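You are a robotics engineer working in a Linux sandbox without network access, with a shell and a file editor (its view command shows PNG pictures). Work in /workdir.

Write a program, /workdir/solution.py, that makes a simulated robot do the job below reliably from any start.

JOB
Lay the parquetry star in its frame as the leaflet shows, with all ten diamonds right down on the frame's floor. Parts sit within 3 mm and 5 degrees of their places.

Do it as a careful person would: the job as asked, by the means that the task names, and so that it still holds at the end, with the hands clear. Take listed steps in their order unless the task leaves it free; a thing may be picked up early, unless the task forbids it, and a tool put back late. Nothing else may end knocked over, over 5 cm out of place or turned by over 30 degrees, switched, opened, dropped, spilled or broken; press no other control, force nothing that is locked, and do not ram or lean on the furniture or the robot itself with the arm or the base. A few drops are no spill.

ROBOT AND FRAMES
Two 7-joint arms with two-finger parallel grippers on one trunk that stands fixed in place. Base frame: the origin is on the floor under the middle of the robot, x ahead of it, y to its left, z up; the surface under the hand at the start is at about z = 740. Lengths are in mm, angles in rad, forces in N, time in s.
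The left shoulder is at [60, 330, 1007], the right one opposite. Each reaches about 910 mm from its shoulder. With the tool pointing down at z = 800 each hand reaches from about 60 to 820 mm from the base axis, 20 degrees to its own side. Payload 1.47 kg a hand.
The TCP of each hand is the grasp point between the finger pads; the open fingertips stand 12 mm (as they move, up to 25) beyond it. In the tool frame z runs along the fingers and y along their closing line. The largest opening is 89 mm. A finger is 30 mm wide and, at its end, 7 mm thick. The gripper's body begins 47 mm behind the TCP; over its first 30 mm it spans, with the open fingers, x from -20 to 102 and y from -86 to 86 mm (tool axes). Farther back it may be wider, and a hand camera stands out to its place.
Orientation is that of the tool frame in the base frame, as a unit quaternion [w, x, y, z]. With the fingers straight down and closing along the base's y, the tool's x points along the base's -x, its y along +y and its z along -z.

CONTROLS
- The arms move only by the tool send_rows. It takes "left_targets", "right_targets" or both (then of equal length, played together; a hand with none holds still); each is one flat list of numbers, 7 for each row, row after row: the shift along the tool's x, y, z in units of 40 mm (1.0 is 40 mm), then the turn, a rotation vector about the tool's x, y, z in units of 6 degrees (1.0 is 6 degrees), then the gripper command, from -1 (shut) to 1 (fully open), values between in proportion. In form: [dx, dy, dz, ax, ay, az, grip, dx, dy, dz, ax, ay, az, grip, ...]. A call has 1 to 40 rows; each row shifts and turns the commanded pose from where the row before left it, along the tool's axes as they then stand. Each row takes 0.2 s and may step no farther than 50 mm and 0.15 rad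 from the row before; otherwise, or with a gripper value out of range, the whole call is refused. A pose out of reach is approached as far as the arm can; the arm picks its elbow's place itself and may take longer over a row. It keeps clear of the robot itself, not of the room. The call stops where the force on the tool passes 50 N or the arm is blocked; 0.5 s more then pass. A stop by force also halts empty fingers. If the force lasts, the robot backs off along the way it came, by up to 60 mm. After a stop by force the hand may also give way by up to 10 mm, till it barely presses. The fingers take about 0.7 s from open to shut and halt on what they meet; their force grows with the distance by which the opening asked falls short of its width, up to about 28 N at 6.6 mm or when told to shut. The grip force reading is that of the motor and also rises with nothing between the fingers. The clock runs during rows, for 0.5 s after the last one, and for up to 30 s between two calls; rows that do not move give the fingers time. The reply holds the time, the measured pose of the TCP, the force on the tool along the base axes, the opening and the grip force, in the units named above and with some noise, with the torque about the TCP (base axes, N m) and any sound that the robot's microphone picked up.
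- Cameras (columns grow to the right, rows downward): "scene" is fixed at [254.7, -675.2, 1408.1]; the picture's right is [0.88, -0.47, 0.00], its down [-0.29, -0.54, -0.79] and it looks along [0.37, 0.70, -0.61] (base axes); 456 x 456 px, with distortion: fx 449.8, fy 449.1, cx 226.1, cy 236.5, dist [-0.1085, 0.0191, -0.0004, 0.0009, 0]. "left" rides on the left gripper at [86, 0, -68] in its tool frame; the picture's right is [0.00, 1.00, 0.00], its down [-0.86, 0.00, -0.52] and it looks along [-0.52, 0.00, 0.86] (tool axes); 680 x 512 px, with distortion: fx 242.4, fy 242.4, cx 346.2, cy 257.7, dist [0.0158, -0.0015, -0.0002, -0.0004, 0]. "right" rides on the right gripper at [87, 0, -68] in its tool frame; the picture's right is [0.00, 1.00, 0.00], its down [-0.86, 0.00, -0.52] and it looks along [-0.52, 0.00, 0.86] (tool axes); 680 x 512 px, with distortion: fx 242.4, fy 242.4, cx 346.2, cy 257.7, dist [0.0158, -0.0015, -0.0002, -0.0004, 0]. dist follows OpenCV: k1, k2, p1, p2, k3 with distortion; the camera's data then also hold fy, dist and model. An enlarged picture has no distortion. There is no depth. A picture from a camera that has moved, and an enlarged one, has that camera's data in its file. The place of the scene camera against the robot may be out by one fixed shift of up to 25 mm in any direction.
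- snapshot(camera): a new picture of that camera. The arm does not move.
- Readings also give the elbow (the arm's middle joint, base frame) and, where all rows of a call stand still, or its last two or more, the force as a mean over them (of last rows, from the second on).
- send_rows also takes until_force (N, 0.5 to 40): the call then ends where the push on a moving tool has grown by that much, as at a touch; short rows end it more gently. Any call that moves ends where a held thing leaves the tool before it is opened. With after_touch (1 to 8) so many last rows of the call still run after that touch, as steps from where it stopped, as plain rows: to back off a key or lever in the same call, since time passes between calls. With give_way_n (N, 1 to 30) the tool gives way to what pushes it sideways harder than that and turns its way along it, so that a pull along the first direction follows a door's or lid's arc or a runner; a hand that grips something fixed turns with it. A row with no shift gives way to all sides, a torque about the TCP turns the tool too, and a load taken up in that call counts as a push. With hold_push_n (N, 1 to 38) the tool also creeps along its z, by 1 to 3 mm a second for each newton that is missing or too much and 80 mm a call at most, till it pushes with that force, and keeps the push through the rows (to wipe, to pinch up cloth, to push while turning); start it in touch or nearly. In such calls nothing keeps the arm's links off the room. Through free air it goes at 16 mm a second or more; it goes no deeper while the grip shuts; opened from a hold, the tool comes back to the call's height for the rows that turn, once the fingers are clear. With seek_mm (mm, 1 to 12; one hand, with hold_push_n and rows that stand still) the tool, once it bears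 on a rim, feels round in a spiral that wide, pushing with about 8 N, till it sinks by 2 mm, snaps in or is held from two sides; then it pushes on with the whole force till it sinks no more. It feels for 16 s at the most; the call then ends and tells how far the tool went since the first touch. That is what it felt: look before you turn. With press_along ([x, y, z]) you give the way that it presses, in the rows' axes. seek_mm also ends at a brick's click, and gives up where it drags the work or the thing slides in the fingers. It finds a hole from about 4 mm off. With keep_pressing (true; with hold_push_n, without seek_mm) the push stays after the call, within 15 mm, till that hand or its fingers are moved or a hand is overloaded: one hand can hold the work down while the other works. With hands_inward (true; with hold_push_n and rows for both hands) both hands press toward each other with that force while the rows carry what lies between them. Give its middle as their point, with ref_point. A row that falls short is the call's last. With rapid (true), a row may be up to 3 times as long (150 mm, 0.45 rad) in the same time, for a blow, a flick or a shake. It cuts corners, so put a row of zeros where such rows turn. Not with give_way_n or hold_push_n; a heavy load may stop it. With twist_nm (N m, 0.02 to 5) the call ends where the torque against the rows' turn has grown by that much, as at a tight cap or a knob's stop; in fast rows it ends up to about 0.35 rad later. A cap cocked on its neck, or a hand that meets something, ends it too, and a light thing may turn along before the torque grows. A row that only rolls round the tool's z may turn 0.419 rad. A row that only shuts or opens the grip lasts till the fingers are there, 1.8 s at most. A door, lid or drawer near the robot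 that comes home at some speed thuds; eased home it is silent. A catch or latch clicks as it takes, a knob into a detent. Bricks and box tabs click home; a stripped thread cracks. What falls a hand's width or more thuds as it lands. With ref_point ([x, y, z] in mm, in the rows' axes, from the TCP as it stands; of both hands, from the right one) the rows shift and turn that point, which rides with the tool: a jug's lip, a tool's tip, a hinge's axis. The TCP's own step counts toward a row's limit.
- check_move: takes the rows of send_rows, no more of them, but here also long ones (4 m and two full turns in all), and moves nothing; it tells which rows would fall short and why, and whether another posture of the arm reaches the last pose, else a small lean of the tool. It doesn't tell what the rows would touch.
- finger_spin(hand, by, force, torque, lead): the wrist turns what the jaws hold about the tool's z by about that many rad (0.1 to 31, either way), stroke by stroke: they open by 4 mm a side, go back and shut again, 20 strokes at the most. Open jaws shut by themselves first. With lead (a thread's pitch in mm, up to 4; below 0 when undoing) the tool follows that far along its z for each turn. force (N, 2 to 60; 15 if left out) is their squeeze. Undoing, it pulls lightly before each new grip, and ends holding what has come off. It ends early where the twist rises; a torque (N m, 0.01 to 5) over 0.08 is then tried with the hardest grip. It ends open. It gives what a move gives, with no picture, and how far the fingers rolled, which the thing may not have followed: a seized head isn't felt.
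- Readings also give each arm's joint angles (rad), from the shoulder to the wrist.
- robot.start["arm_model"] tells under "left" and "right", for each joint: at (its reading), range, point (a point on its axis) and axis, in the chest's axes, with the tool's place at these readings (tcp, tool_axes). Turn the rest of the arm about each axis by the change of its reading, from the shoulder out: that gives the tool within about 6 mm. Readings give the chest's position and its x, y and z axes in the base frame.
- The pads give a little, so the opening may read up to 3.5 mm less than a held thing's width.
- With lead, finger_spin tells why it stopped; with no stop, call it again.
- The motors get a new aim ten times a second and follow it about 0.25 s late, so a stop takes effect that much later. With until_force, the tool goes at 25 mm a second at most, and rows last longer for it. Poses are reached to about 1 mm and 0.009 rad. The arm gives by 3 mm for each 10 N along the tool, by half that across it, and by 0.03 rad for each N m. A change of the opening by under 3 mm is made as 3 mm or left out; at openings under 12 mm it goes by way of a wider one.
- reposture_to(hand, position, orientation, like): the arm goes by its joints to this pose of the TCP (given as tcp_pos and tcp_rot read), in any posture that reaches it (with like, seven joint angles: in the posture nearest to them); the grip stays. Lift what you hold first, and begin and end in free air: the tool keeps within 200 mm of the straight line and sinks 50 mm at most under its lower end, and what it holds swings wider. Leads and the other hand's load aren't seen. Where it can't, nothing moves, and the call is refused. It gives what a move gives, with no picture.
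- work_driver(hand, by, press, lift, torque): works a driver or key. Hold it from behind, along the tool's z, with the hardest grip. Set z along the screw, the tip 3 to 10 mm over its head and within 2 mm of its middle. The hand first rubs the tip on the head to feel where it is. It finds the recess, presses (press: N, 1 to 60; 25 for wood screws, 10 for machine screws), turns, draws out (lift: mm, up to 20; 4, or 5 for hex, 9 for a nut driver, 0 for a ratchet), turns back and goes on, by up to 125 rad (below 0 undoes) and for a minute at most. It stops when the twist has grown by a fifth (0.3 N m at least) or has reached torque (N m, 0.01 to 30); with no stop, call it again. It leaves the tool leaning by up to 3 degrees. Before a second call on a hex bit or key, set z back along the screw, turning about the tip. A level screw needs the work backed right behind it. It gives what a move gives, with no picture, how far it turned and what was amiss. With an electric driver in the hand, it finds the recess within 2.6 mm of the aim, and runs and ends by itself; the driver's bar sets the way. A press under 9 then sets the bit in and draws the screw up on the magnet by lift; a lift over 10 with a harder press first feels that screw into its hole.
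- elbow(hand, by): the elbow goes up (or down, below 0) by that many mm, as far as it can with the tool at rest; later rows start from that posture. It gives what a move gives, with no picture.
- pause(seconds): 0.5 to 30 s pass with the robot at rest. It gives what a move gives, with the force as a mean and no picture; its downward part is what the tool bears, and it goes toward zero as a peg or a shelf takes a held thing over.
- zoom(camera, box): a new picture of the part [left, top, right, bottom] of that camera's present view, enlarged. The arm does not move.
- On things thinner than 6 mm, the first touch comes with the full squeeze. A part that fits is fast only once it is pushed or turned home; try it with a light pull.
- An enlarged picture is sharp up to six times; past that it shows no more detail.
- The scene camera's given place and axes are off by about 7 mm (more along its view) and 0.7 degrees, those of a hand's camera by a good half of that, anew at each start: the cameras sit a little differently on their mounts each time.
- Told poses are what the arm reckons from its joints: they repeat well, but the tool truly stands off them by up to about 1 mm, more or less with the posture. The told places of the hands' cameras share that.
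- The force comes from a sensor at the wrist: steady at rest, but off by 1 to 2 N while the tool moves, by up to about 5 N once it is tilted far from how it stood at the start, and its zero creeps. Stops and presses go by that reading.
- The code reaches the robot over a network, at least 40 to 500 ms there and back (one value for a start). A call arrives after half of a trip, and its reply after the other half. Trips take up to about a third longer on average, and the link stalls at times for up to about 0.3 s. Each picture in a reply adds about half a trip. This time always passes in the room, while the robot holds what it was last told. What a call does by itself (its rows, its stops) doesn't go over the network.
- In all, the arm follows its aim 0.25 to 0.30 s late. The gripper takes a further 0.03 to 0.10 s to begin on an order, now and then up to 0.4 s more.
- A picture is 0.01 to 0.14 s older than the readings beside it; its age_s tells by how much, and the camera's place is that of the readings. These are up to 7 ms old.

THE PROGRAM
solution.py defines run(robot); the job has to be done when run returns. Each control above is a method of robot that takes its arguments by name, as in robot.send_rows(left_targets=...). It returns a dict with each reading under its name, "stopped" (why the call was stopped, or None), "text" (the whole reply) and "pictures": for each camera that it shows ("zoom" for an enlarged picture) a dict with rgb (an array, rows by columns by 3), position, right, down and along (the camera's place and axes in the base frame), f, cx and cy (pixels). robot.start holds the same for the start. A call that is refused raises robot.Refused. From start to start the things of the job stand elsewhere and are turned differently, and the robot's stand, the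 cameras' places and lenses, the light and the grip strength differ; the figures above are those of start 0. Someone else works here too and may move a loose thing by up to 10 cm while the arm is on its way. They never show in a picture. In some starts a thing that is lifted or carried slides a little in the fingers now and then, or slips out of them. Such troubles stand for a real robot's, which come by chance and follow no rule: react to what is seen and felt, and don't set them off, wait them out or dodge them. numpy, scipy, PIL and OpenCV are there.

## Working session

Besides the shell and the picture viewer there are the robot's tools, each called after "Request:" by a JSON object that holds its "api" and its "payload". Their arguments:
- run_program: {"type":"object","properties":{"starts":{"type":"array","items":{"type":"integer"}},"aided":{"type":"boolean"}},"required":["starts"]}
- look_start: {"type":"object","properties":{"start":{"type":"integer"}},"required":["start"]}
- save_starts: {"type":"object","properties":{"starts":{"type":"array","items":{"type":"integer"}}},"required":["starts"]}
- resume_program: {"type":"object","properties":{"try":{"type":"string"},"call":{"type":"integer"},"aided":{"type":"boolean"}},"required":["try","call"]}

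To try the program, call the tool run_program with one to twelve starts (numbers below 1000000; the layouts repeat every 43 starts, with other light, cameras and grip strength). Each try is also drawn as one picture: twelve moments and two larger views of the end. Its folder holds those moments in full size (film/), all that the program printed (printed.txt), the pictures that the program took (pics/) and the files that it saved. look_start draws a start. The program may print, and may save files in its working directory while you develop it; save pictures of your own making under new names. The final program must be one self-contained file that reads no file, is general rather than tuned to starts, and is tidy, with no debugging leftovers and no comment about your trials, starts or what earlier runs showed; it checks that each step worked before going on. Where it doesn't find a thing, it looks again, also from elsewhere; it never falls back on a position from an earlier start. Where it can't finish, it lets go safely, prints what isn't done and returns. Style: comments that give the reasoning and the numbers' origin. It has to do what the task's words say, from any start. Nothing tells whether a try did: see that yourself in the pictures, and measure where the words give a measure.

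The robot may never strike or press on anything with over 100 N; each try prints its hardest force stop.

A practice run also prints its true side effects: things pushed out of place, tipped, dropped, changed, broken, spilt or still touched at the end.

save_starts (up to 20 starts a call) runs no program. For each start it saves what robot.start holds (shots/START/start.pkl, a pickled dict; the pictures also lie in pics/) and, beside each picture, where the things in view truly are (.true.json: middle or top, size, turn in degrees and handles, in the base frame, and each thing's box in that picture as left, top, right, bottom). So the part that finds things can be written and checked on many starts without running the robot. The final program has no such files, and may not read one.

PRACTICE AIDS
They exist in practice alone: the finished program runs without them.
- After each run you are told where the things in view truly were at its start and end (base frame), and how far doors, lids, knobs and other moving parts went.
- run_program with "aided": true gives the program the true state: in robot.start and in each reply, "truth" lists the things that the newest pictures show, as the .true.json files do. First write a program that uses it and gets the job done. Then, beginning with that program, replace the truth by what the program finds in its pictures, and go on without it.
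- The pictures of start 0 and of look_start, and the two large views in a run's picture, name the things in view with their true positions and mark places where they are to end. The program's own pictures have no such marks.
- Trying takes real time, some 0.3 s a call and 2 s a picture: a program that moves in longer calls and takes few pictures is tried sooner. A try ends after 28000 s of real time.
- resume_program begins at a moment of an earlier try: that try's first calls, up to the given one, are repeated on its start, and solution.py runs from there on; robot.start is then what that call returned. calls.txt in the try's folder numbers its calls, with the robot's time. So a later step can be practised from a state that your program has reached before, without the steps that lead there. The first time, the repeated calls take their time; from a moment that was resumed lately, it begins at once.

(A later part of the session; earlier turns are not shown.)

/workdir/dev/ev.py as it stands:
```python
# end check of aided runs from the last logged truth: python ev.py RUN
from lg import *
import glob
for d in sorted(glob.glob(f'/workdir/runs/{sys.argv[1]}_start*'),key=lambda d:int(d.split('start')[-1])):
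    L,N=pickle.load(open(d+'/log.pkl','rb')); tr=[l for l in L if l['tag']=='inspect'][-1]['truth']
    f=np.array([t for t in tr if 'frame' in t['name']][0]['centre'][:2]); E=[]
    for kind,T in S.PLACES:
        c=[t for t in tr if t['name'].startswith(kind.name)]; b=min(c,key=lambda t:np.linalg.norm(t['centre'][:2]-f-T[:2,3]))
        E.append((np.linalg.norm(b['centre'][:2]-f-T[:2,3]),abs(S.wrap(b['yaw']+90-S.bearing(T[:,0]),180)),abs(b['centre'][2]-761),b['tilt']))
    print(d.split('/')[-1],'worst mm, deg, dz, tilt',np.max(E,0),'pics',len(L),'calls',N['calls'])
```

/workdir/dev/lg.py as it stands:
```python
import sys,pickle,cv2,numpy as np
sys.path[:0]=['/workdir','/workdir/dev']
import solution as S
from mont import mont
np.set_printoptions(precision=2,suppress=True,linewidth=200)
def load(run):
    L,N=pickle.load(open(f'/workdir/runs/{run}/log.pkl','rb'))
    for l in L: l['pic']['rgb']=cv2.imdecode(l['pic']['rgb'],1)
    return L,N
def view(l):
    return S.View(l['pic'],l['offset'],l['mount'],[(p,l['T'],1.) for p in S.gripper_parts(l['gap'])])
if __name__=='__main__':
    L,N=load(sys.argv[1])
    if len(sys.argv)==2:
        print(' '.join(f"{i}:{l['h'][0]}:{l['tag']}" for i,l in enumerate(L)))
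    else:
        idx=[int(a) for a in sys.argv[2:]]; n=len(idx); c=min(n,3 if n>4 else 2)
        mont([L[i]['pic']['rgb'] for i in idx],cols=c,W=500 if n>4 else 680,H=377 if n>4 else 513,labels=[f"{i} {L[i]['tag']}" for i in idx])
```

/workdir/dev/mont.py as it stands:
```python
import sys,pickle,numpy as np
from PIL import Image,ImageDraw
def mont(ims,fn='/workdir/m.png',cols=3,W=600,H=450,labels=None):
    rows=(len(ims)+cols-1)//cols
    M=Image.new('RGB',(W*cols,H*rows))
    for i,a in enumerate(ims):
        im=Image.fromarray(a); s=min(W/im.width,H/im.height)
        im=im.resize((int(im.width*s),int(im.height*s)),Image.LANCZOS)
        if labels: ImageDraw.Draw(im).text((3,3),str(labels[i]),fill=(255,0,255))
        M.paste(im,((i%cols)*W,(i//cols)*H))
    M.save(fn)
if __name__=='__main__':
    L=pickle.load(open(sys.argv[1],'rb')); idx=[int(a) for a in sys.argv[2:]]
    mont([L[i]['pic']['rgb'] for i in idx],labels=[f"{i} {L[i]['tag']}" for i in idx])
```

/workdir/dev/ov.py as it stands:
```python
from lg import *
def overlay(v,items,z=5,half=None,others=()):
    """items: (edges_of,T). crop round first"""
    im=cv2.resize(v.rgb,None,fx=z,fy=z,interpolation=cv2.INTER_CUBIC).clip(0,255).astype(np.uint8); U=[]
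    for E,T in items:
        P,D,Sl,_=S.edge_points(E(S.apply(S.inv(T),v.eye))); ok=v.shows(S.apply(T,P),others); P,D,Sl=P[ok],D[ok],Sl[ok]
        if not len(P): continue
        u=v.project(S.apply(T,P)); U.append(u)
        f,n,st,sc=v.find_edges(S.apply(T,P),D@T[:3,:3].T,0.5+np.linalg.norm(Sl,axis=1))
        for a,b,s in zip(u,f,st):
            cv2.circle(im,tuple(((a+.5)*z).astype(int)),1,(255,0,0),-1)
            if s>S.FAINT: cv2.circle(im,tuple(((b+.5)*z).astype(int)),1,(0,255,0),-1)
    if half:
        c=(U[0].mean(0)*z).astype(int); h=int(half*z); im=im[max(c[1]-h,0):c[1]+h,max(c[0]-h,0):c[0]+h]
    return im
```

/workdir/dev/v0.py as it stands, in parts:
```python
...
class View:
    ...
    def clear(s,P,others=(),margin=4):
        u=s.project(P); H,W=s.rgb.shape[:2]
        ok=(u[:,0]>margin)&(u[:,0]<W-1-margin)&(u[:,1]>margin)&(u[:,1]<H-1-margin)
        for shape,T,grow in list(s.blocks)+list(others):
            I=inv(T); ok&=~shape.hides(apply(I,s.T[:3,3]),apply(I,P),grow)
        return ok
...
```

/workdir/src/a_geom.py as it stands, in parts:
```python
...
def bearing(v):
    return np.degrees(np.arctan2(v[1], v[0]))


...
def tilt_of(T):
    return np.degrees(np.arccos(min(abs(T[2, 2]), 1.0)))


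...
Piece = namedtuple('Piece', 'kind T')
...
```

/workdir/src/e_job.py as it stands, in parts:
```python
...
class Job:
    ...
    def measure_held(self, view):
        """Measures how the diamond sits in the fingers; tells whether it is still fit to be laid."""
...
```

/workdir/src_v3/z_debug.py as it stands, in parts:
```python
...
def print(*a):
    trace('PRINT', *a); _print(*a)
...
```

```bash
cd /workdir && cat dev/sm.py; python dev/sm.py 023 | grep -v "calibrated" | cut -c1-180
```

```text
# summary of runs from their traces: python sm.py RUN [start [from_call to_call]]
import sys,glob,re
last=""
for d in sorted(glob.glob(f'/workdir/runs/{sys.argv[1]}_start'+(sys.argv[2] if len(sys.argv)>2 else '*'))):
    try: T=open(d+'/trace.txt').read().splitlines()
    except Exception: print(d,'no trace'); continue
    print('==',d.split('/')[-1],len(T))
    lo,hi=(int(sys.argv[3]),int(sys.argv[4])) if len(sys.argv)>4 else (0,9999)
    for t in T:
        w=t.split()
        if len(w)<3 or not re.match(r'c\d+',w[0]): print('   ',t[:150]); continue
        if not lo<=int(w[0][1:])<=hi: continue
        if 'slipped out' in t and 'INJECT' in last: continue
        if w[2] in ('PRINT','STOPPED','SHORT','TEXT','OFF','INJECT','coax','caught','fetch','slide','topple','flip') or (w[2]=='press' and abs(float(w[-1]))>1) or (w[2]=='set_down' and abs(float(w[5]))>2): print('  ',t.replace('PRINT Trying again:','!')[:130]); last=t
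== 023_start10 272
   c18 p4 TEXT time_s: 43.2 left_tcp_pos: [339.7, 350.1, 1008.0] left_tcp_rot: [-0.001, -0.26, 0.966, 0.001] left_force: [0.2, 0.0, 0
   c19 p4 OFF [-3.2 -4.5 194.8 0.1 -0.1 0.1]
   c32 p7 OFF [-2.5 0.2 -1.3 -0.3 -0.1 -0.1]
   c48 p9 OFF [-0.3 1.3 -3.1 0.5 -0.1 -0.1]
   c125 p18 STOPPED stopped in row 5 (left hand): the held thing left the tool; the commanded pose is now the measured one
   c125 p18 ! the diamond slipped out of the fingers
   c159 p23 STOPPED stopped in row 5 (left hand): the held thing left the tool; the commanded pose is now the measured one
   c159 p23 ! the diamond slipped out of the fingers
   c235 p33 OFF [-1.9 -1.5 -2.0 0.3 -0.1 0.0]
   c237 p33 fetch 7 right 13.05 [761.4 -194.9 772.3 -10.6 -6.2 0.0] 0.16
   c239 p33 OFF [-2.2 2.7 -1.5 0.0 0.5 0.0]
   c248 p34 OFF [-1.0 -2.7 -2.0 0.6 -0.2 -0.1]
   c280 p37 fetch 8 right 17.90 [765.1 -76.8 771.2 -28.0 -11.9 -0.2] 0.22
   c295 p38 set_down [1.5 -0.2 4.4 -0.3 0.1 -0.4]
   c324 p41 fetch 9 right 30.15 [640.4 -209.1 770.4 -33.9 -24.1 -0.1] 0.08
   c360 p45 PRINT The star is laid.
== 023_start11 260
   c62 p11 OFF [-0.6 1.6 2.5 0.3 -0.1 0.2]
   c71 p12 ! the fingers did not close on the sides of the diamond
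   c206 p29 OFF [0.1 -2.6 -0.3 -0.0 -0.2 0.2]
   c279 p37 fetch 9 right 23.33 [648.2 -308.4 771.3 -38.6 -18.1 -0.0] 0.08
   c316 p41 PRINT The star is laid.
== 023_start12 263
   c128 p20 coax 2 [574.7 40.1 760.9] 0.01 [-1.7 -0.8 0.2]
   c273 p36 slide right 36.56 [716.9 -326.9 787.6 -66.3 -20.0 -0.0] ((0 10) (0 20) (0 30))
   c306 p41 coax 7 [534.2 39.7 761.0] 0.02 [-1.7 -0.6 0.2]
   c318 p42 PRINT The star is laid.
== 023_start13 253
   c20 p4 OFF [-0.9 -0.2 -2.5 0.1 -0.1 0.0]
   c135 p20 fetch 4 left 39.45 [704.6 159.3 769.5 45.2 -24.0 0.1] 0.07
   c277 p36 slide right 42.89 [709.7 -337.7 788.2 -85.7 -20.0 0.0] ((0 10) (0 20) (0 30) (0 40))
   c287 p38 slide right 36.19 [656.5 -340.6 788.9 -86.9 -20.0 -0.0] ((0 10) (0 20) (0 30) (0 40))
   c323 p43 PRINT The star is laid.
== 023_start14 306
   c21 p4 OFF [-1.6 -0.3 -2.3 0.0 -0.2 0.3]
   c189 p26 OFF [-1.0 0.5 -2.5 0.0 0.1 0.2]
   c200 p27 OFF [-1.6 0.5 2.1 0.4 0.3 -0.1]
   c270 p35 coax 8 [531.0 12.4 761.0] 0.00 [1.2 -1.7 -0.0]
   c280 p36 coax 7 [534.3 88.8 760.9] 0.01 [-1.5 -1.2 -0.5]
   c291 p37 fetch 9 right 32.61 [674.0 -256.9 770.8 -182.1 18.1 -0.1] 0.14
   c302 p38 OFF [-1.8 -1.0 -1.9 -0.2 -0.0 0.2]
   c319 p39 OFF [0.1 -1.0 2.3 -0.1 0.2 0.2]
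   c337 p41 coax 8 [534.0 9.5 761.0] 0.00 [-1.8 1.2 -0.2]
   c347 p42 coax 7 [531.6 85.9 761.1] 0.03 [1.1 1.8 -0.1]
   c358 p43 PRINT The star is laid.
== 023_start15 259
   c7 p0 OFF [1.7 2.2 -1.9 0.4 0.1 -0.4]
   c22 p4 OFF [-0.7 1.2 -2.7 -0.1 0.1 0.3]
   c141 p20 fetch 4 left 22.67 [764.6 316.9 771.2 49.4 -18.0 0.0] 0.05
   c156 p21 OFF [-2.6 0.4 -1.7 0.4 -0.0 0.4]
   c178 p23 OFF [-1.6 1.4 -1.4 0.2 -0.0 0.0]
   c297 p36 coax 7 [584.5 89.2 761.0] 0.02 [-1.8 -0.7 -0.1]
   c308 p37 slide right 36.67 [669.5 -288.4 787.3 -92.0 -20.0 -0.0] ((0 10) (0 20) (0 30) (0 40))
   c313 p38 OFF [-2.0 -0.9 1.8 -0.2 0.0 0.0]
   c330 p40 OFF [-1.8 -0.4 -3.2 0.1 -0.1 -0.1]
   c351 p42 PRINT The star is laid.
== 023_start17 242
   c19 p4 OFF [-2.4 -1.4 -1.4 0.4 0.2 0.2]
   c214 p29 OFF [0.3 1.3 2.2 0.5 -0.0 0.1]
   c260 p35 coax 7 [534.0 38.7 760.9] 0.01 [-1.6 -0.9 -0.1]
   c298 p39 PRINT The star is laid.
== 023_start18 292
   c37 p9 ! the fingers met something on their way down
   c123 p21 ! the diamond has slid in the fingers
   c139 p23 ! the diamond has slid in the fingers
   c155 p25 ! the diamond has slid in the fingers
   c160 p25 set_down [0.1 -0.3 6.3 -0.1 0.1 -0.1]
   c165 p25 OFF [-2.0 2.0 -0.8 0.5 0.1 -0.1]
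   c349 p47 PRINT The star is laid.
== 023_start19 307
   c19 p4 OFF [-0.5 -0.6 -2.4 0.1 0.2 0.3]
   c39 p9 STOPPED stopped in row 4 (right hand): the held thing left the tool; the commanded pose is now the measured one
   c39 p9 ! the diamond slipped out of the fingers
   c105 p17 OFF [-1.6 -0.4 -2.4 -0.4 -0.2 -0.2]
   c134 p21 ! the diamond has slid in the fingers
   c139 p21 set_down [-0.7 1.0 7.4 -0.3 -0.2 -0.2]
   c151 p23 ! the diamond has slid in the fingers
   c207 p29 coax 3 [594.5 -49.2 761.0] 0.01 [-1.2 -1.4 -0.0]
   c250 p32 ! the slim diamond is not down on the floor of the frame
   c254 p34 coax 5 [699.3 -51.1 760.0] 0.05 [-0.1 0.1 -0.1]
   c345 p44 slide right 17.22 [707.0 -382.8 784.5 -111.7 0.0 -0.0] ((-10 10) (-20 20))
   c380 p49 PRINT The star is laid.
== 023_start20 295
   c59 p11 OFF [-0.4 -1.5 -2.1 -0.0 0.3 -0.1]
   c70 p13 ! the diamond has slid in the fingers
   c74 p13 OFF [-0.3 -0.8 -2.5 0.1 -0.2 0.3]
   c77 p13 set_down [0.5 0.2 4.2 -0.0 0.1 -0.1]
   c90 p15 caught [-0.1 1.9 20.5 -0.3 -0.3 0.1]
   c94 p16 caught [0.4 2.8 17.7 0.1 0.2 0.0]
   c98 p17 caught [-0.4 3.3 16.2 0.0 0.1 0.0]
   c102 p18 caught [0.5 3.0 15.6 0.1 -0.3 0.0]
   c106 p19 caught [0.3 3.2 16.1 -0.1 0.0 0.0]
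   c107 p19 ! the diamond does not go into its place
   c112 p19 set_down [-0.7 -0.4 6.0 -0.1 0.2 0.1]
   c123 p21 ! the diamond has slid in the fingers
   c128 p21 set_down [0.3 -0.4 5.7 -0.1 0.0 0.0]
   c219 p30 fetch 4 left 7.20 [757.0 125.3 772.2 30.0 -6.0 0.1] 0.08
   c229 p31 set_down [-0.5 -0.2 7.2 -0.2 -0.1 -0.1]
   c266 p35 OFF [1.1 -0.4 2.7 0.1 0.4 -0.1]
   c356 p46 slide right 34.18 [732.3 -388.0 786.1 -98.5 -10.0 -0.0] ((0 10) (0 20) (0 30))
   c388 p51 PRINT The star is laid.
== 023_start21 33
   c214 p59 OFF [-2.6 -1.7 0.9 0.4 -0.4 -0.1]
   c215 p59 PRINT Not done: no diamond lies true in places [1, 2, 3, 4, 5, 6, 7, 8, 9, 10].
== 023_start9 280
   c30 p8 SHORT right hand would fall short: row 3, 4 (row 3: the arm would meet the other arm; short by 11.0 mm and 0.07 rad; anothe
   c34 p8 OFF [-1.1 -2.1 -1.2 -0.4 0.0 0.3]
   c96 p16 caught [0.3 -0.4 11.0 0.2 0.1 -0.0]
   c98 p17 ! the diamond has slid in the fingers
   c143 p22 STOPPED stopped in row 3 (left hand): the held thing left the tool; the commanded pose is now the measured one
   c143 p22 ! the diamond slipped out of the fingers
   c148 p24 coax 3 [545.5 51.0 760.8] 0.14 [0.0 1.5 1.9]
   c252 p37 slide right 17.16 [723.2 -137.4 785.8 1.5 -0.0 0.0] ((-10 0) (-20 0) (-30 0))
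   c287 p42 slide right 22.85 [680.8 -268.8 784.3 -79.4 0.0 -0.0] ((0 10) (0 20) (0 30))
   c322 p47 PRINT The star is laid.
```

```bash
cd /workdir && sed -n 1,12p runs/023_start10/trace.txt | cut -c1-400; sed -n 14,24p runs/023_start10/calls.txt; echo; python dev/ev.py 023 2>&1 | tail -30
```

```text
c14 p3 cal [0.1 2.2 0.8 0.3 -0.4 -0.3 0.4 -2.4 0.1] 1.00
c14 p3 way top
c16 p4 confirm broad [467.1 290.8 749.6] 0.00 1.00 4 0.96 1.00 True
c16 p4 confirm broad [667.9 339.6 752.1] 0.21 1.00 4 0.91 1.00 True
c16 p4 confirm broad [769.4 277.0 751.4] 0.05 1.00 4 0.92 1.00 True
c16 p4 confirm broad [684.9 452.2 751.6] 0.12 1.00 4 0.94 1.00 True
c16 p4 confirm broad [566.1 283.1 752.4] 0.14 1.00 4 0.84 1.00 True
c16 p4 confirm broad [566.2 283.1 752.4] 0.14 1.00 4 0.84 1.00 True
c16 p4 confirm slim [830.9 224.0 750.0] 0.01 0.63 4 0.49 0.50 True
c16 p4 confirm slim [830.9 221.6 749.9] 0.01 0.62 4 0.52 0.49 True
c16 p4 loose ((broad [467.0 291.0 750.0] 0) (broad [685.0 452.0 752.0] 0) (broad [769.0 277.0 751.0] 0) (broad [668.0 340.0 752.0] 0) (broad [566.0 283.0 752.0] 0))
c18 p4 TEXT time_s: 43.2 left_tcp_pos: [339.7, 350.1, 1008.0] left_tcp_rot: [-0.001, -0.26, 0.966, 0.001] left_force: [0.2, 0.0, 0.2] left_moment: [-0.01, 0.03, 0.01] left_finger_gap: 88.8 left_grip_force: 0.0 left_joint angles: [0.182, -0.705, -0.194, 2.513, -0.131, 1.328, -2.552] left_elbow: [-85.9, 366.9, 12
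14 30.1 s zoom
15 33.7 s send_rows
16 34.2 s zoom
17 39.4 s send_rows
18 43.2 s send_rows
19 45.0 s send_rows
20 49.0 s send_rows
21 51.4 s send_rows
22 53.4 s send_rows
23 55.7 s send_rows
24 59.7 s send_rows

023_start9 worst mm, deg, dz, tilt [1.76 1.   0.   0.  ] pics 48 calls 322
023_start10 worst mm, deg, dz, tilt [1.14 0.   0.   0.  ] pics 46 calls 360
023_start11 worst mm, deg, dz, tilt [2.17 1.   0.   0.  ] pics 42 calls 316
023_start12 worst mm, deg, dz, tilt [1.25 0.   0.   0.  ] pics 43 calls 318
023_start13 worst mm, deg, dz, tilt [0.81 1.   0.   0.  ] pics 44 calls 323
023_start14 worst mm, deg, dz, tilt [1.47 0.   0.   0.  ] pics 44 calls 358
023_start15 worst mm, deg, dz, tilt [1.81 0.   0.   0.  ] pics 43 calls 351
023_start17 worst mm, deg, dz, tilt [1.45 1.   0.   0.  ] pics 40 calls 298
023_start18 worst mm, deg, dz, tilt [1.81 1.   0.   0.  ] pics 48 calls 349
023_start19 worst mm, deg, dz, tilt [0.82 1.   0.   0.  ] pics 50 calls 380
023_start20 worst mm, deg, dz, tilt [0.82 0.   0.   0.  ] pics 52 calls 388
Traceback (most recent call last):
  File "/workdir/dev/ev.py", line 5, in <module>
    L,N=pickle.load(open(d+'/log.pkl','rb')); tr=[l for l in L if l['tag']=='inspect'][-1]['truth']
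                                                 ~~~~~~~~~~~~~~~~~~~~~~~~~~~~~~~~~~~~~^^^^
IndexError: list index out of range
```

```bash
cd /workdir && for s in "18 113 175" "19 124 170" "20 60 140"; do set -- $s; echo == $1; awk -v a=$2 -v b=$3 '{c=substr($1,2)+0; if(c>=a&&c<=b)print}' runs/023_start$1/trace.txt | grep -v -e " way " -e " confirm " -e " inspect " | cut -c1-170; done
```

```text
== 18
c113 p19 frame [0.5 -1.2 0.0] 0.38 1.00 20
c114 p19 lay 3 left 1.95 [398.8 304.9 774.1 77.2 0.2 0.0] [545.2 52.0 785.4 36.4 -0.0 0.0]
c120 p20 gripped 47.20 [-0.4 0.3 -0.6 -0.0 -0.1 -0.1] 9.00
c123 p21 held [-0.0 -0.2 -2.4 -0.2 -4.6 0.6] 0.71 4
c123 p21 PRINT Trying again: the diamond has slid in the fingers
c128 p21 set_down [-0.7 0.4 0.0 -0.2 0.3 0.0]
c131 p21 lay 3 left 2.56 [375.0 52.6 774.4 126.0 0.0 0.0] [545.2 52.0 785.4 36.4 -0.0 0.0]
c136 p22 gripped 46.70 [0.0 -0.2 0.1 0.2 -0.2 0.2] 9.00
c139 p23 held [1.9 -0.8 -5.2 -0.2 -2.7 0.0] 0.60 4
c139 p23 PRINT Trying again: the diamond has slid in the fingers
c144 p23 set_down [-0.0 0.1 -0.0 0.1 -0.3 -0.0]
c147 p23 lay 3 left 10.56 [375.6 52.5 774.4 126.0 0.0 0.0] [545.2 52.0 785.4 36.4 -0.0 0.0]
c152 p24 gripped 47.20 [0.0 -0.6 0.5 0.1 -0.2 -0.2] 9.00
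c155 p25 held [2.0 -0.8 -4.7 -0.0 -2.9 0.1] 0.76 4
c155 p25 held [1.4 -0.4 -3.5 -0.0 -0.1 -0.5] 0.62 4
c155 p25 PRINT Trying again: the diamond has slid in the fingers
c160 p25 set_down [0.1 -0.3 6.3 -0.1 0.1 -0.1]
c163 p25 lay 3 left 14.22 [713.4 357.3 777.2 44.6 -8.0 -0.1] [542.6 50.1 786.2 36.4 -8.0 0.0]
c165 p25 OFF [-2.0 2.0 -0.8 0.5 0.1 -0.1]
c170 p26 gripped 47.20 [0.9 -0.2 0.4 -0.1 -0.0 -0.2] 8.00
c173 p27 held [-0.1 0.4 0.0 0.2 0.5 -0.3] 0.98 3
c173 p27 held [-0.1 0.3 0.1 0.1 0.2 -0.2] 0.98 3
c173 p27 frame [0.7 -0.1 0.1] 0.38 0.94 17
== 19
c124 p19 frame [0.7 -0.3 0.4] -0.36 1.00 20
c125 p19 lay 3 left 0.67 [717.9 271.6 775.0 29.1 -0.1 -0.0] [593.3 -50.6 785.4 35.8 -0.0 0.0]
c131 p20 gripped 46.80 [-0.2 0.2 0.2 -0.2 0.1 -0.0] 9.00
c134 p21 held [1.1 -0.3 -0.8 -0.1 -10.2 0.4] 0.72 4
c134 p21 PRINT Trying again: the diamond has slid in the fingers
c139 p21 set_down [-0.7 1.0 7.4 -0.3 -0.2 -0.2]
c142 p21 lay 3 left 4.48 [422.9 -49.8 774.4 186.0 0.0 0.0] [593.3 -50.6 785.4 35.8 -0.0 0.0]
c148 p22 gripped 47.30 [0.1 0.6 0.8 0.1 0.1 0.1] 9.00
c151 p23 held [2.8 0.1 -3.2 -0.2 -4.3 0.4] 0.58 4
c151 p23 PRINT Trying again: the diamond has slid in the fingers
c156 p23 set_down [0.2 0.6 -0.1 -0.2 0.1 0.1]
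c159 p23 lay 3 left 5.65 [742.7 133.3 775.7 38.1 0.1 0.0] [593.3 -50.6 785.4 35.8 -0.0 0.0]
c165 p24 gripped 47.30 [-1.1 1.5 0.5 0.3 -0.1 0.0] 9.00
c168 p25 held [-0.4 0.1 0.3 0.2 0.2 0.5] 0.98 3
c168 p25 held [-0.4 0.1 0.3 0.1 0.1 0.5] 0.98 3
c168 p25 frame [0.1 0.3 -0.0] -0.36 0.99 17
== 20
c61 p11 lay 1 left 6.44 [640.8 272.0 776.7 23.0 -0.0 -0.1] [668.4 -28.3 785.4 71.7 0.0 0.0]
c67 p12 gripped 47.20 [0.3 -1.3 -0.1 0.1 -0.3 -0.2] 9.00
c70 p13 held [1.5 -0.1 0.6 -0.1 -3.4 -0.5] 0.70 4
c70 p13 PRINT Trying again: the diamond has slid in the fingers
c74 p13 OFF [-0.3 -0.8 -2.5 0.1 -0.2 0.3]
c77 p13 set_down [0.5 0.2 4.2 -0.0 0.1 -0.1]
c80 p13 lay 1 left 3.55 [639.2 174.1 777.4 23.3 0.0 -0.2] [668.4 -28.3 785.4 71.7 0.0 0.0]
c85 p14 gripped 46.90 [0.8 -0.6 0.0 -0.1 -0.4 -0.0] 9.00
c88 p15 held [4.4 -2.2 -3.2 -0.3 -3.1 0.7] 0.95 3
c88 p15 held [4.9 -2.4 -4.6 -0.0 -0.1 0.3] 0.93 3
c88 p15 frame [0.1 0.6 0.3] -0.14 1.00 9
c90 p15 caught [-0.1 1.9 20.5 -0.3 -0.3 0.1]
c92 p16 held [-1.2 0.5 3.8 -0.3 -2.0 0.3] 0.93 3
c92 p16 held [-0.9 0.4 3.1 -0.0 -0.0 0.1] 0.91 3
c92 p16 frame [0.1 0.4 0.3] -0.14 1.00 8
c94 p16 caught [0.4 2.8 17.7 0.1 0.2 0.0]
c96 p17 held [-1.3 0.4 2.3 -0.3 -1.7 0.2] 0.93 3
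c96 p17 held [-1.1 0.4 1.7 -0.0 -0.1 -0.0] 0.91 3
c96 p17 frame [0.0 0.6 0.3] -0.15 1.00 8
c98 p17 caught [-0.4 3.3 16.2 0.0 0.1 0.0]
c100 p18 held [-0.6 0.2 1.2 -0.3 -1.8 0.2] 0.94 3
c100 p18 held [-0.2 -0.0 0.3 -0.0 0.0 0.1] 0.93 3
c100 p18 frame [0.1 0.7 0.5] -0.15 1.00 9
c102 p18 caught [0.5 3.0 15.6 0.1 -0.3 0.0]
c104 p19 held [-0.2 0.1 0.5 -0.1 -1.8 -0.0] 0.96 3
c104 p19 held [0.1 -0.0 -0.2 0.0 -0.1 -0.3] 0.96 3
c104 p19 frame [0.1 0.6 0.5] -0.15 1.00 9
c106 p19 caught [0.3 3.2 16.1 -0.1 0.0 0.0]
c107 p19 PRINT Trying again: the diamond does not go into its place
c112 p19 set_down [-0.7 -0.4 6.0 -0.1 0.2 0.1]
c115 p19 lay 1 left 2.87 [459.8 -192.4 774.4 66.0 0.0 0.0] [668.4 -28.3 785.4 71.7 0.0 0.0]
c120 p20 gripped 46.90 [-0.4 0.2 0.4 -0.1 -0.1 -0.2] 9.00
c123 p21 held [1.0 -0.5 1.8 -0.2 -3.6 0.0] 0.72 4
c123 p21 PRINT Trying again: the diamond has slid in the fingers
c128 p21 set_down [0.3 -0.4 5.7 -0.1 0.0 0.0]
c133 p21 lay 1 right 3.89 [460.9 -192.3 774.4 -114.0 0.0 0.0] [668.4 -28.3 785.4 -108.3 0.0 0.0]
c139 p22 gripped 47.20 [-0.3 0.5 -0.3 0.1 0.1 0.2] 9.00
```

```bash
cd /workdir/dev && cat t14.py; cat > t22.py <<'E'
from ov import *
cases=[('023_start18',21),('023_start18',23),('023_start19',21),('023_start19',23),('023_start20',13),('023_start20',15)]
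ims=[]
for run,i in cases:
    L,N=load(run); l=L[i]; v=view(l); kind=S.BROAD; T=l['T']@l['held'][1]
    tr=min([t for t in l['truth'] if 'diamond' in t['name']],key=lambda t:np.linalg.norm(np.array(t['centre'])-T[:3,3]))
    print(run,i,T[:3,3],S.bearing(T[:,0]),tr['centre'],tr['yaw'],tr['tilt'],l['offset'])
    ims.append(overlay(v,[(kind.edges,T)],z=3,half=130))
mont(ims,cols=3,W=520,H=520)
E
python t22.py
```

```text
from lg import *
K={'broad':S.BROAD,'slim':S.SLIM}
class H: pass
import re
R={'broad':[],'slim':[]}
for run in sys.argv[1:]:
  L,N=load(run)
  for i,l in enumerate(L):
    if l['tag']=='lay':
        j=S.Job.__new__(S.Job); j.hand=H(); j.hand.T=l['T']; j.hand.gap=l['gap']; j.hand.held=S.Piece(K[l['held'][0]],l['held'][1])
        S.TR.clear(); r=j.measure_held(view(l))
        v=[[float(x) for x in re.findall(r'-?\d+\.\d+',t)] for t in S.TR]
        if len(v)==2 and abs(v[0][2])<1.8: R[l['held'][0]].append(v[0]+v[1])
for k,v in R.items(): v=np.array(v); print(k,len(v),'\n',v.mean(0),'\n',v.std(0))
023_start18 21 [544.21  52.13 793.8 ] 0.2543509859064833 [543.0, 51.0, 794.0] 90.0 0 [ 0.   0.  -0.4]
023_start18 23 [545.38  52.72 792.3 ] 0.7248044869289714 [544.0, 52.0, 792.0] 91.0 0 [ 0.   0.  -0.4]
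023_start19 21 [592.49 -50.16 793.8 ] 179.1662860213709 [593.0, -50.0, 787.0] -91.0 2 [ 0.   0.  -0.2]
023_start19 23 [594.04 -49.21 792.8 ] 179.74655582648964 [594.0, -50.0, 793.0] -91.0 0 [ 0.   0.  -0.2]
023_start20 13 [668.5  -29.68 791.8 ] -144.3917897494333 [668.0, -29.0, 788.0] -54.0 0 [0.  0.  0.8]
023_start20 15 [668.29 -30.04 792.8 ] -144.55150295761518 [668.0, -29.0, 787.0] -55.0 0 [0.  0.  0.8]
```

View /workdir/m.png

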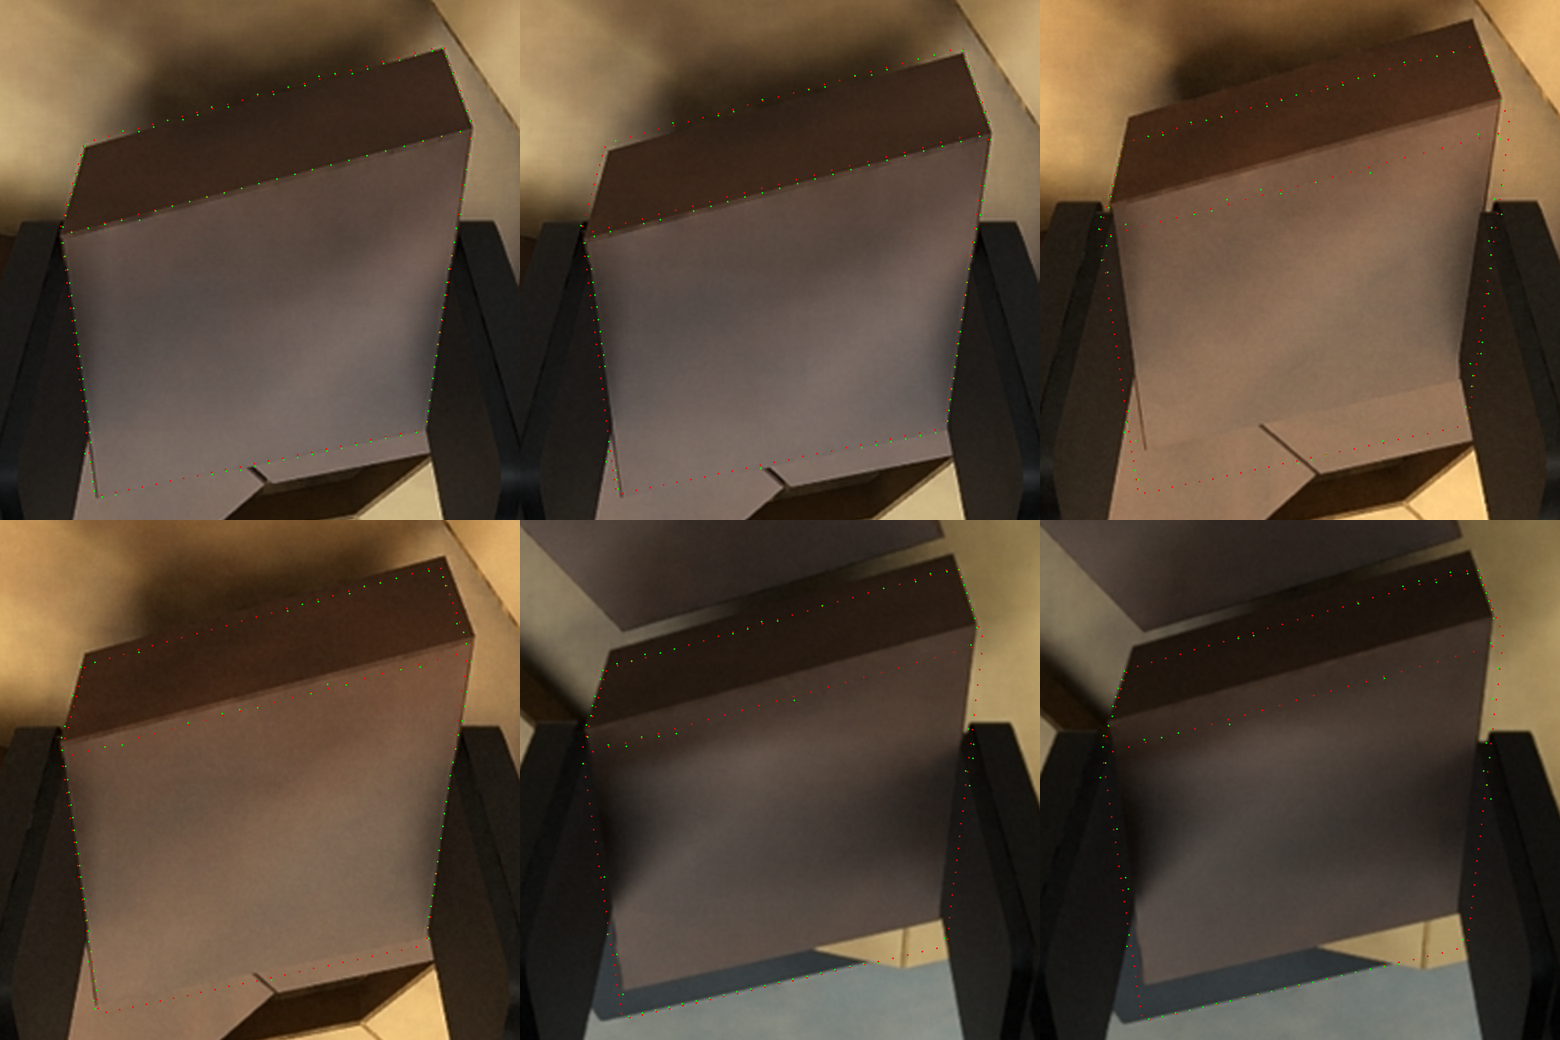

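```bash
cd /workdir/dev && cat > mkheld.py <<'E'
from lg import *
import glob,os
D=[]
for d in sorted(glob.glob('../runs/*')):
    run=os.path.basename(d)
    try: L,N=pickle.load(open(d+'/log.pkl','rb'))
    except Exception: continue
    for i,l in enumerate(L):
        if l['tag']=='lay' and l['truth'] and l['held']:
            T=l['T']@l['held'][1]
            c=[t for t in l['truth'] if 'diamond' in t['name']]
            fr=[t for t in l['truth'] if 'frame' in t['name']]
            if not c: continue
            tr=min(c,key=lambda t:np.linalg.norm(np.array(t['centre'])-T[:3,3]))
            l=dict(l); l['tr']=tr; l['fr']=fr; l['id']=(run,i); l['again']=L[i-1]['tag']=='lay'; del l['truth']
            D.append(l)
pickle.dump(D,open('held.pkl','wb'))
print(len(D))
for l in D:
    T=l['T']@l['held'][1]; dz=T[2,3]-l['tr']['centre'][2]
    if abs(dz)>1.8 or l['tr']['tilt']>1: print(l['id'],l['held'][0],l['again'],'sunk %.1f'%dz,'tilt',l['tr']['tilt'],np.array(l['tr']['centre'][:2])-T[:2,3])
E
python mkheld.py
```

```text
Traceback (most recent call last):
  File "/workdir/dev/mkheld.py", line 9, in <module>
    if l['tag']=='lay' and l['truth'] and l['held']:
       ~^^^^^^^
TypeError: string indices must be integers, not 'str'
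```

```bash
cd /workdir/dev && sed -i "s/    for i,l in enumerate(L):/    if not (isinstance(L,list) and L and isinstance(L[0],dict) and 'held' in L[0]): continue\n    for i,l in enumerate(L):/" mkheld.py && python mkheld.py
```

```text
Traceback (most recent call last):
  File "/workdir/dev/mkheld.py", line 10, in <module>
    if l['tag']=='lay' and l['truth'] and l['held']:
                           ~^^^^^^^^^
KeyError: 'truth'
```

```bash
cd /workdir/dev && sed -i "s/l\['truth'\] and l\['held'\]/l.get('truth') and l['held']/" mkheld.py && python mkheld.py
```

```text
180
('014_start1', 39) broad False sunk 3.8 tilt 2 [-0.43 -2.32]
('014_start2', 36) slim True sunk -2.4 tilt 18 [1.77 1.47]
('018_start2', 41) slim False sunk 2.1 tilt 0 [ 0.26 -0.99]
('020_start2', 11) slim False sunk -0.1 tilt 180 [-0.11  0.24]
('023_start10', 44) slim False sunk 3.1 tilt 0 [ 0.57 -3.74]
('023_start11', 24) broad False sunk 2.8 tilt 3 [ 0.35 -1.41]
('023_start19', 21) broad False sunk 6.8 tilt 2 [0.51 0.16]
('023_start19', 40) slim False sunk 2.8 tilt 0 [1.47 0.83]
('023_start20', 13) broad False sunk 3.8 tilt 0 [-0.5   0.68]
('023_start20', 15) broad False sunk 5.8 tilt 0 [-0.29  1.04]
('023_start20', 16) broad True sunk 10.9 tilt 0 [-1.35  5.7 ]
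('023_start20', 17) broad True sunk 8.0 tilt 0 [-0.75  5.66]
('023_start20', 18) broad True sunk 6.1 tilt 0 [-0.63  3.94]
('023_start20', 19) broad True sunk 5.3 tilt 0 [-0.92  4.35]
('023_start20', 21) broad False sunk 5.3 tilt 1 [0.1  1.48]
('023_start9', 16) broad False sunk 2.7 tilt 1 [ 0.85 -2.67]
('023_start9', 17) broad True sunk 5.3 tilt 3 [-1.92 -1.36]
```

```bash
cd /workdir && cat > dev/t23.py <<'E'
from lg import *
from multiprocessing import Pool
K={'broad':S.BROAD,'slim':S.SLIM}
class H: pass
D=pickle.load(open('held.pkl','rb'))
def one(n):
    l=dict(D[n]); l['pic']=dict(l['pic']); l['pic']['rgb']=cv2.imdecode(l['pic']['rgb'],1)
    j=S.Job.__new__(S.Job); j.hand=H(); j.hand.T=l['T']; j.hand.gap=l['gap']; j.hand.held=S.Piece(K[l['held'][0]],l['held'][1])
    S.TR.clear(); r=j.measure_held(view(l)); T=l['T']@j.hand.held.T
    e=T[:3,3]-l['tr']['centre']
    return l['id'],l['held'][0],bool(r),e,S.tilt_of(T),l['tr']['tilt'],list(S.TR),(l['T']@l['held'][1])[2,3]-l['tr']['centre'][2]
with Pool(2) as p: R=p.map(one,range(len(D)))
for k in K:
    e=np.array([r[3] for r in R if r[1]==k and r[2]]); print(k,len(e),'rejected',sum(r[1]==k and not r[2] for r in R),e.mean(0),e.std(0))
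for r in R:
    if not r[2] or np.linalg.norm(r[3][:2])>2.2 or abs(r[3][2])>1.5 or (len(sys.argv)>1 and abs(r[7])>1.8):
        print(r[0],r[1],r[2],r[3],'tilt %.1f'%r[4],r[5],'sunk %.1f'%r[7])
        if len(sys.argv)>2:
            for t in r[6]: print('      ',t)
E
cd dev; OMP_NUM_THREADS=1 python t23.py 1
```

```text
broad 84 rejected 11 [0.32 0.21 0.33] [0.87 1.89 1.82]
slim 84 rejected 1 [ 0.19  0.28 -0.02] [0.94 1.37 0.35]
('014_start1', 39) broad False [2.31 0.49 5.12] tilt 7.3 2 sunk 3.8
('014_start1', 42) broad True [ 2.31 -0.21 -0.36] tilt 0.2 0 sunk -0.3
('014_start1', 59) slim True [ 2.62  0.06 -0.3 ] tilt 0.3 0 sunk -0.4
('014_start1', 62) slim True [ 2.01 -1.01 -0.13] tilt 0.3 0 sunk -0.1
('014_start2', 36) slim False [-1.77 -1.47 -2.39] tilt 0.7 18 sunk -2.4
('014_start3', 10) broad True [-1.05  2.5  -0.51] tilt 0.3 0 sunk -0.3
('014_start3', 13) broad True [-0.8   2.35 -0.22] tilt 0.3 0 sunk 0.0
('014_start3', 20) broad True [-1.13  2.53 -0.03] tilt 0.0 0 sunk 0.0
('014_start3', 32) broad True [-0.    2.62 -0.45] tilt 0.1 0 sunk -0.7
('014_start3', 43) slim True [-0.75  2.42 -0.04] tilt 0.3 0 sunk -0.5
('014_start3', 57) slim True [ 0.08  2.65 -0.37] tilt 0.1 0 sunk -0.5
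('014_start4', 30) broad False [ 0.08 -0.22  0.3 ] tilt 0.3 0 sunk 0.3
('014_start6', 40) broad False [-1.06 -0.93 -0.3 ] tilt 0.3 0 sunk -0.3
('018_start2', 41) slim True [-0.8   0.77 -0.28] tilt 0.2 0 sunk 2.1
('023_start10', 10) broad True [0.33 3.2  0.12] tilt 0.2 0 sunk 0.3
('023_start10', 13) broad True [ 0.1   3.44 -0.36] tilt 0.2 0 sunk -0.1
('023_start10', 16) broad True [-0.22  2.77 -0.4 ] tilt 0.2 0 sunk -0.1
('023_start10', 21) broad True [-0.11  2.68 -0.63] tilt 0.2 0 sunk -0.5
('023_start10', 26) broad True [-0.26  2.78 -0.3 ] tilt 0.3 0 sunk -0.1
('023_start10', 29) slim True [-0.25  3.39  0.14] tilt 0.3 1 sunk 0.0
('023_start10', 32) slim True [-0.11  2.24  0.04] tilt 0.2 0 sunk 0.1
('023_start10', 36) slim True [0.47 2.87 0.1 ] tilt 0.1 0 sunk -0.1
('023_start10', 40) slim True [0.25 3.49 0.22] tilt 0.3 0 sunk 0.1
('023_start10', 44) slim True [-0.54  3.54 -0.72] tilt 0.4 0 sunk 3.1
('023_start11', 24) broad True [2.23 0.37 2.55] tilt 0.1 3 sunk 2.8
('023_start14', 31) slim True [ 0.97 -2.09  0.34] tilt 0.2 0 sunk 0.4
('023_start18', 12) broad True [ 0.7   2.66 -0.11] tilt 0.4 0 sunk -0.2
('023_start18', 21) broad False [ 1.21  1.13 -0.2 ] tilt 0.4 0 sunk -0.2
('023_start18', 23) broad False [1.38 0.72 0.3 ] tilt 0.2 0 sunk 0.3
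('023_start18', 25) broad False [-0.06 -1.16  5.23] tilt 2.6 0 sunk 0.5
('023_start18', 27) broad True [1.67 1.47 0.5 ] tilt 0.5 1 sunk 0.6
('023_start18', 30) broad True [ 0.34  2.2  -0.5 ] tilt 0.2 0 sunk -0.4
('023_start18', 36) slim True [-0.29  2.28  0.16] tilt 0.4 1 sunk 0.3
('023_start18', 46) slim True [-0.18  2.27 -0.04] tilt 0.1 0 sunk -0.1
('023_start19', 21) broad False [-0.51 -0.16  6.8 ] tilt 0.2 2 sunk 6.8
('023_start19', 23) broad False [ 0.04  0.79 -0.2 ] tilt 0.3 0 sunk -0.2
('023_start19', 40) slim True [-1.87 -0.62 -0.41] tilt 0.2 0 sunk 2.8
('023_start19', 48) slim True [-2.3   0.71 -0.62] tilt 0.1 0 sunk -0.6
('023_start20', 10) broad True [ 0.07 -2.42  0.12] tilt 0.3 0 sunk 0.6
('023_start20', 13) broad False [ 0.5  -0.68  3.8 ] tilt 0.2 0 sunk 3.8
('023_start20', 15) broad True [ 0.95 -6.39 10.39] tilt 0.3 0 sunk 5.8
('023_start20', 16) broad True [ 1.25 -4.76  7.8 ] tilt 0.2 0 sunk 10.9
('023_start20', 17) broad True [ 0.73 -4.54  6.29] tilt 0.2 0 sunk 8.0
('023_start20', 18) broad True [ 0.69 -3.79  5.81] tilt 0.2 0 sunk 6.1
('023_start20', 19) broad True [ 0.95 -4.42  5.51] tilt 0.2 0 sunk 5.3
('023_start20', 21) broad False [-0.1  -1.48  5.3 ] tilt 0.2 1 sunk 5.3
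('023_start20', 23) broad True [ 0.62 -2.33  0.42] tilt 0.2 0 sunk 0.2
('023_start9', 10) broad True [ 1.38  2.51 -0.18] tilt 0.2 1 sunk -0.4
('023_start9', 13) broad True [ 1.06  3.05 -0.72] tilt 0.3 0 sunk -0.5
('023_start9', 16) broad True [0.92 2.64 0.11] tilt 0.1 1 sunk 2.7
('023_start9', 17) broad False [1.27 1.98 0.14] tilt 3.7 3 sunk 5.3
('023_start9', 19) broad True [ 1.17  2.37 -0.18] tilt 0.1 0 sunk -0.3
('023_start9', 22) broad True [1.28 2.21 0.17] tilt 0.2 0 sunk -0.0
('023_start9', 27) broad True [ 1.02  1.96 -0.12] tilt 0.2 0 sunk -0.0
('023_start9', 30) slim True [1.64 2.   0.12] tilt 0.2 0 sunk 0.1
('023_start9', 33) slim True [ 1.21  2.44 -0.29] tilt 0.6 1 sunk -0.3
('023_start9', 36) slim True [1.11 2.58 0.17] tilt 0.4 0 sunk -0.0
('023_start9', 41) slim True [ 0.73  2.16 -0.3 ] tilt 0.4 1 sunk 0.1
('023_start9', 46) slim True [ 1.02  2.01 -0.21] tilt 0.1 0 sunk -0.0
```

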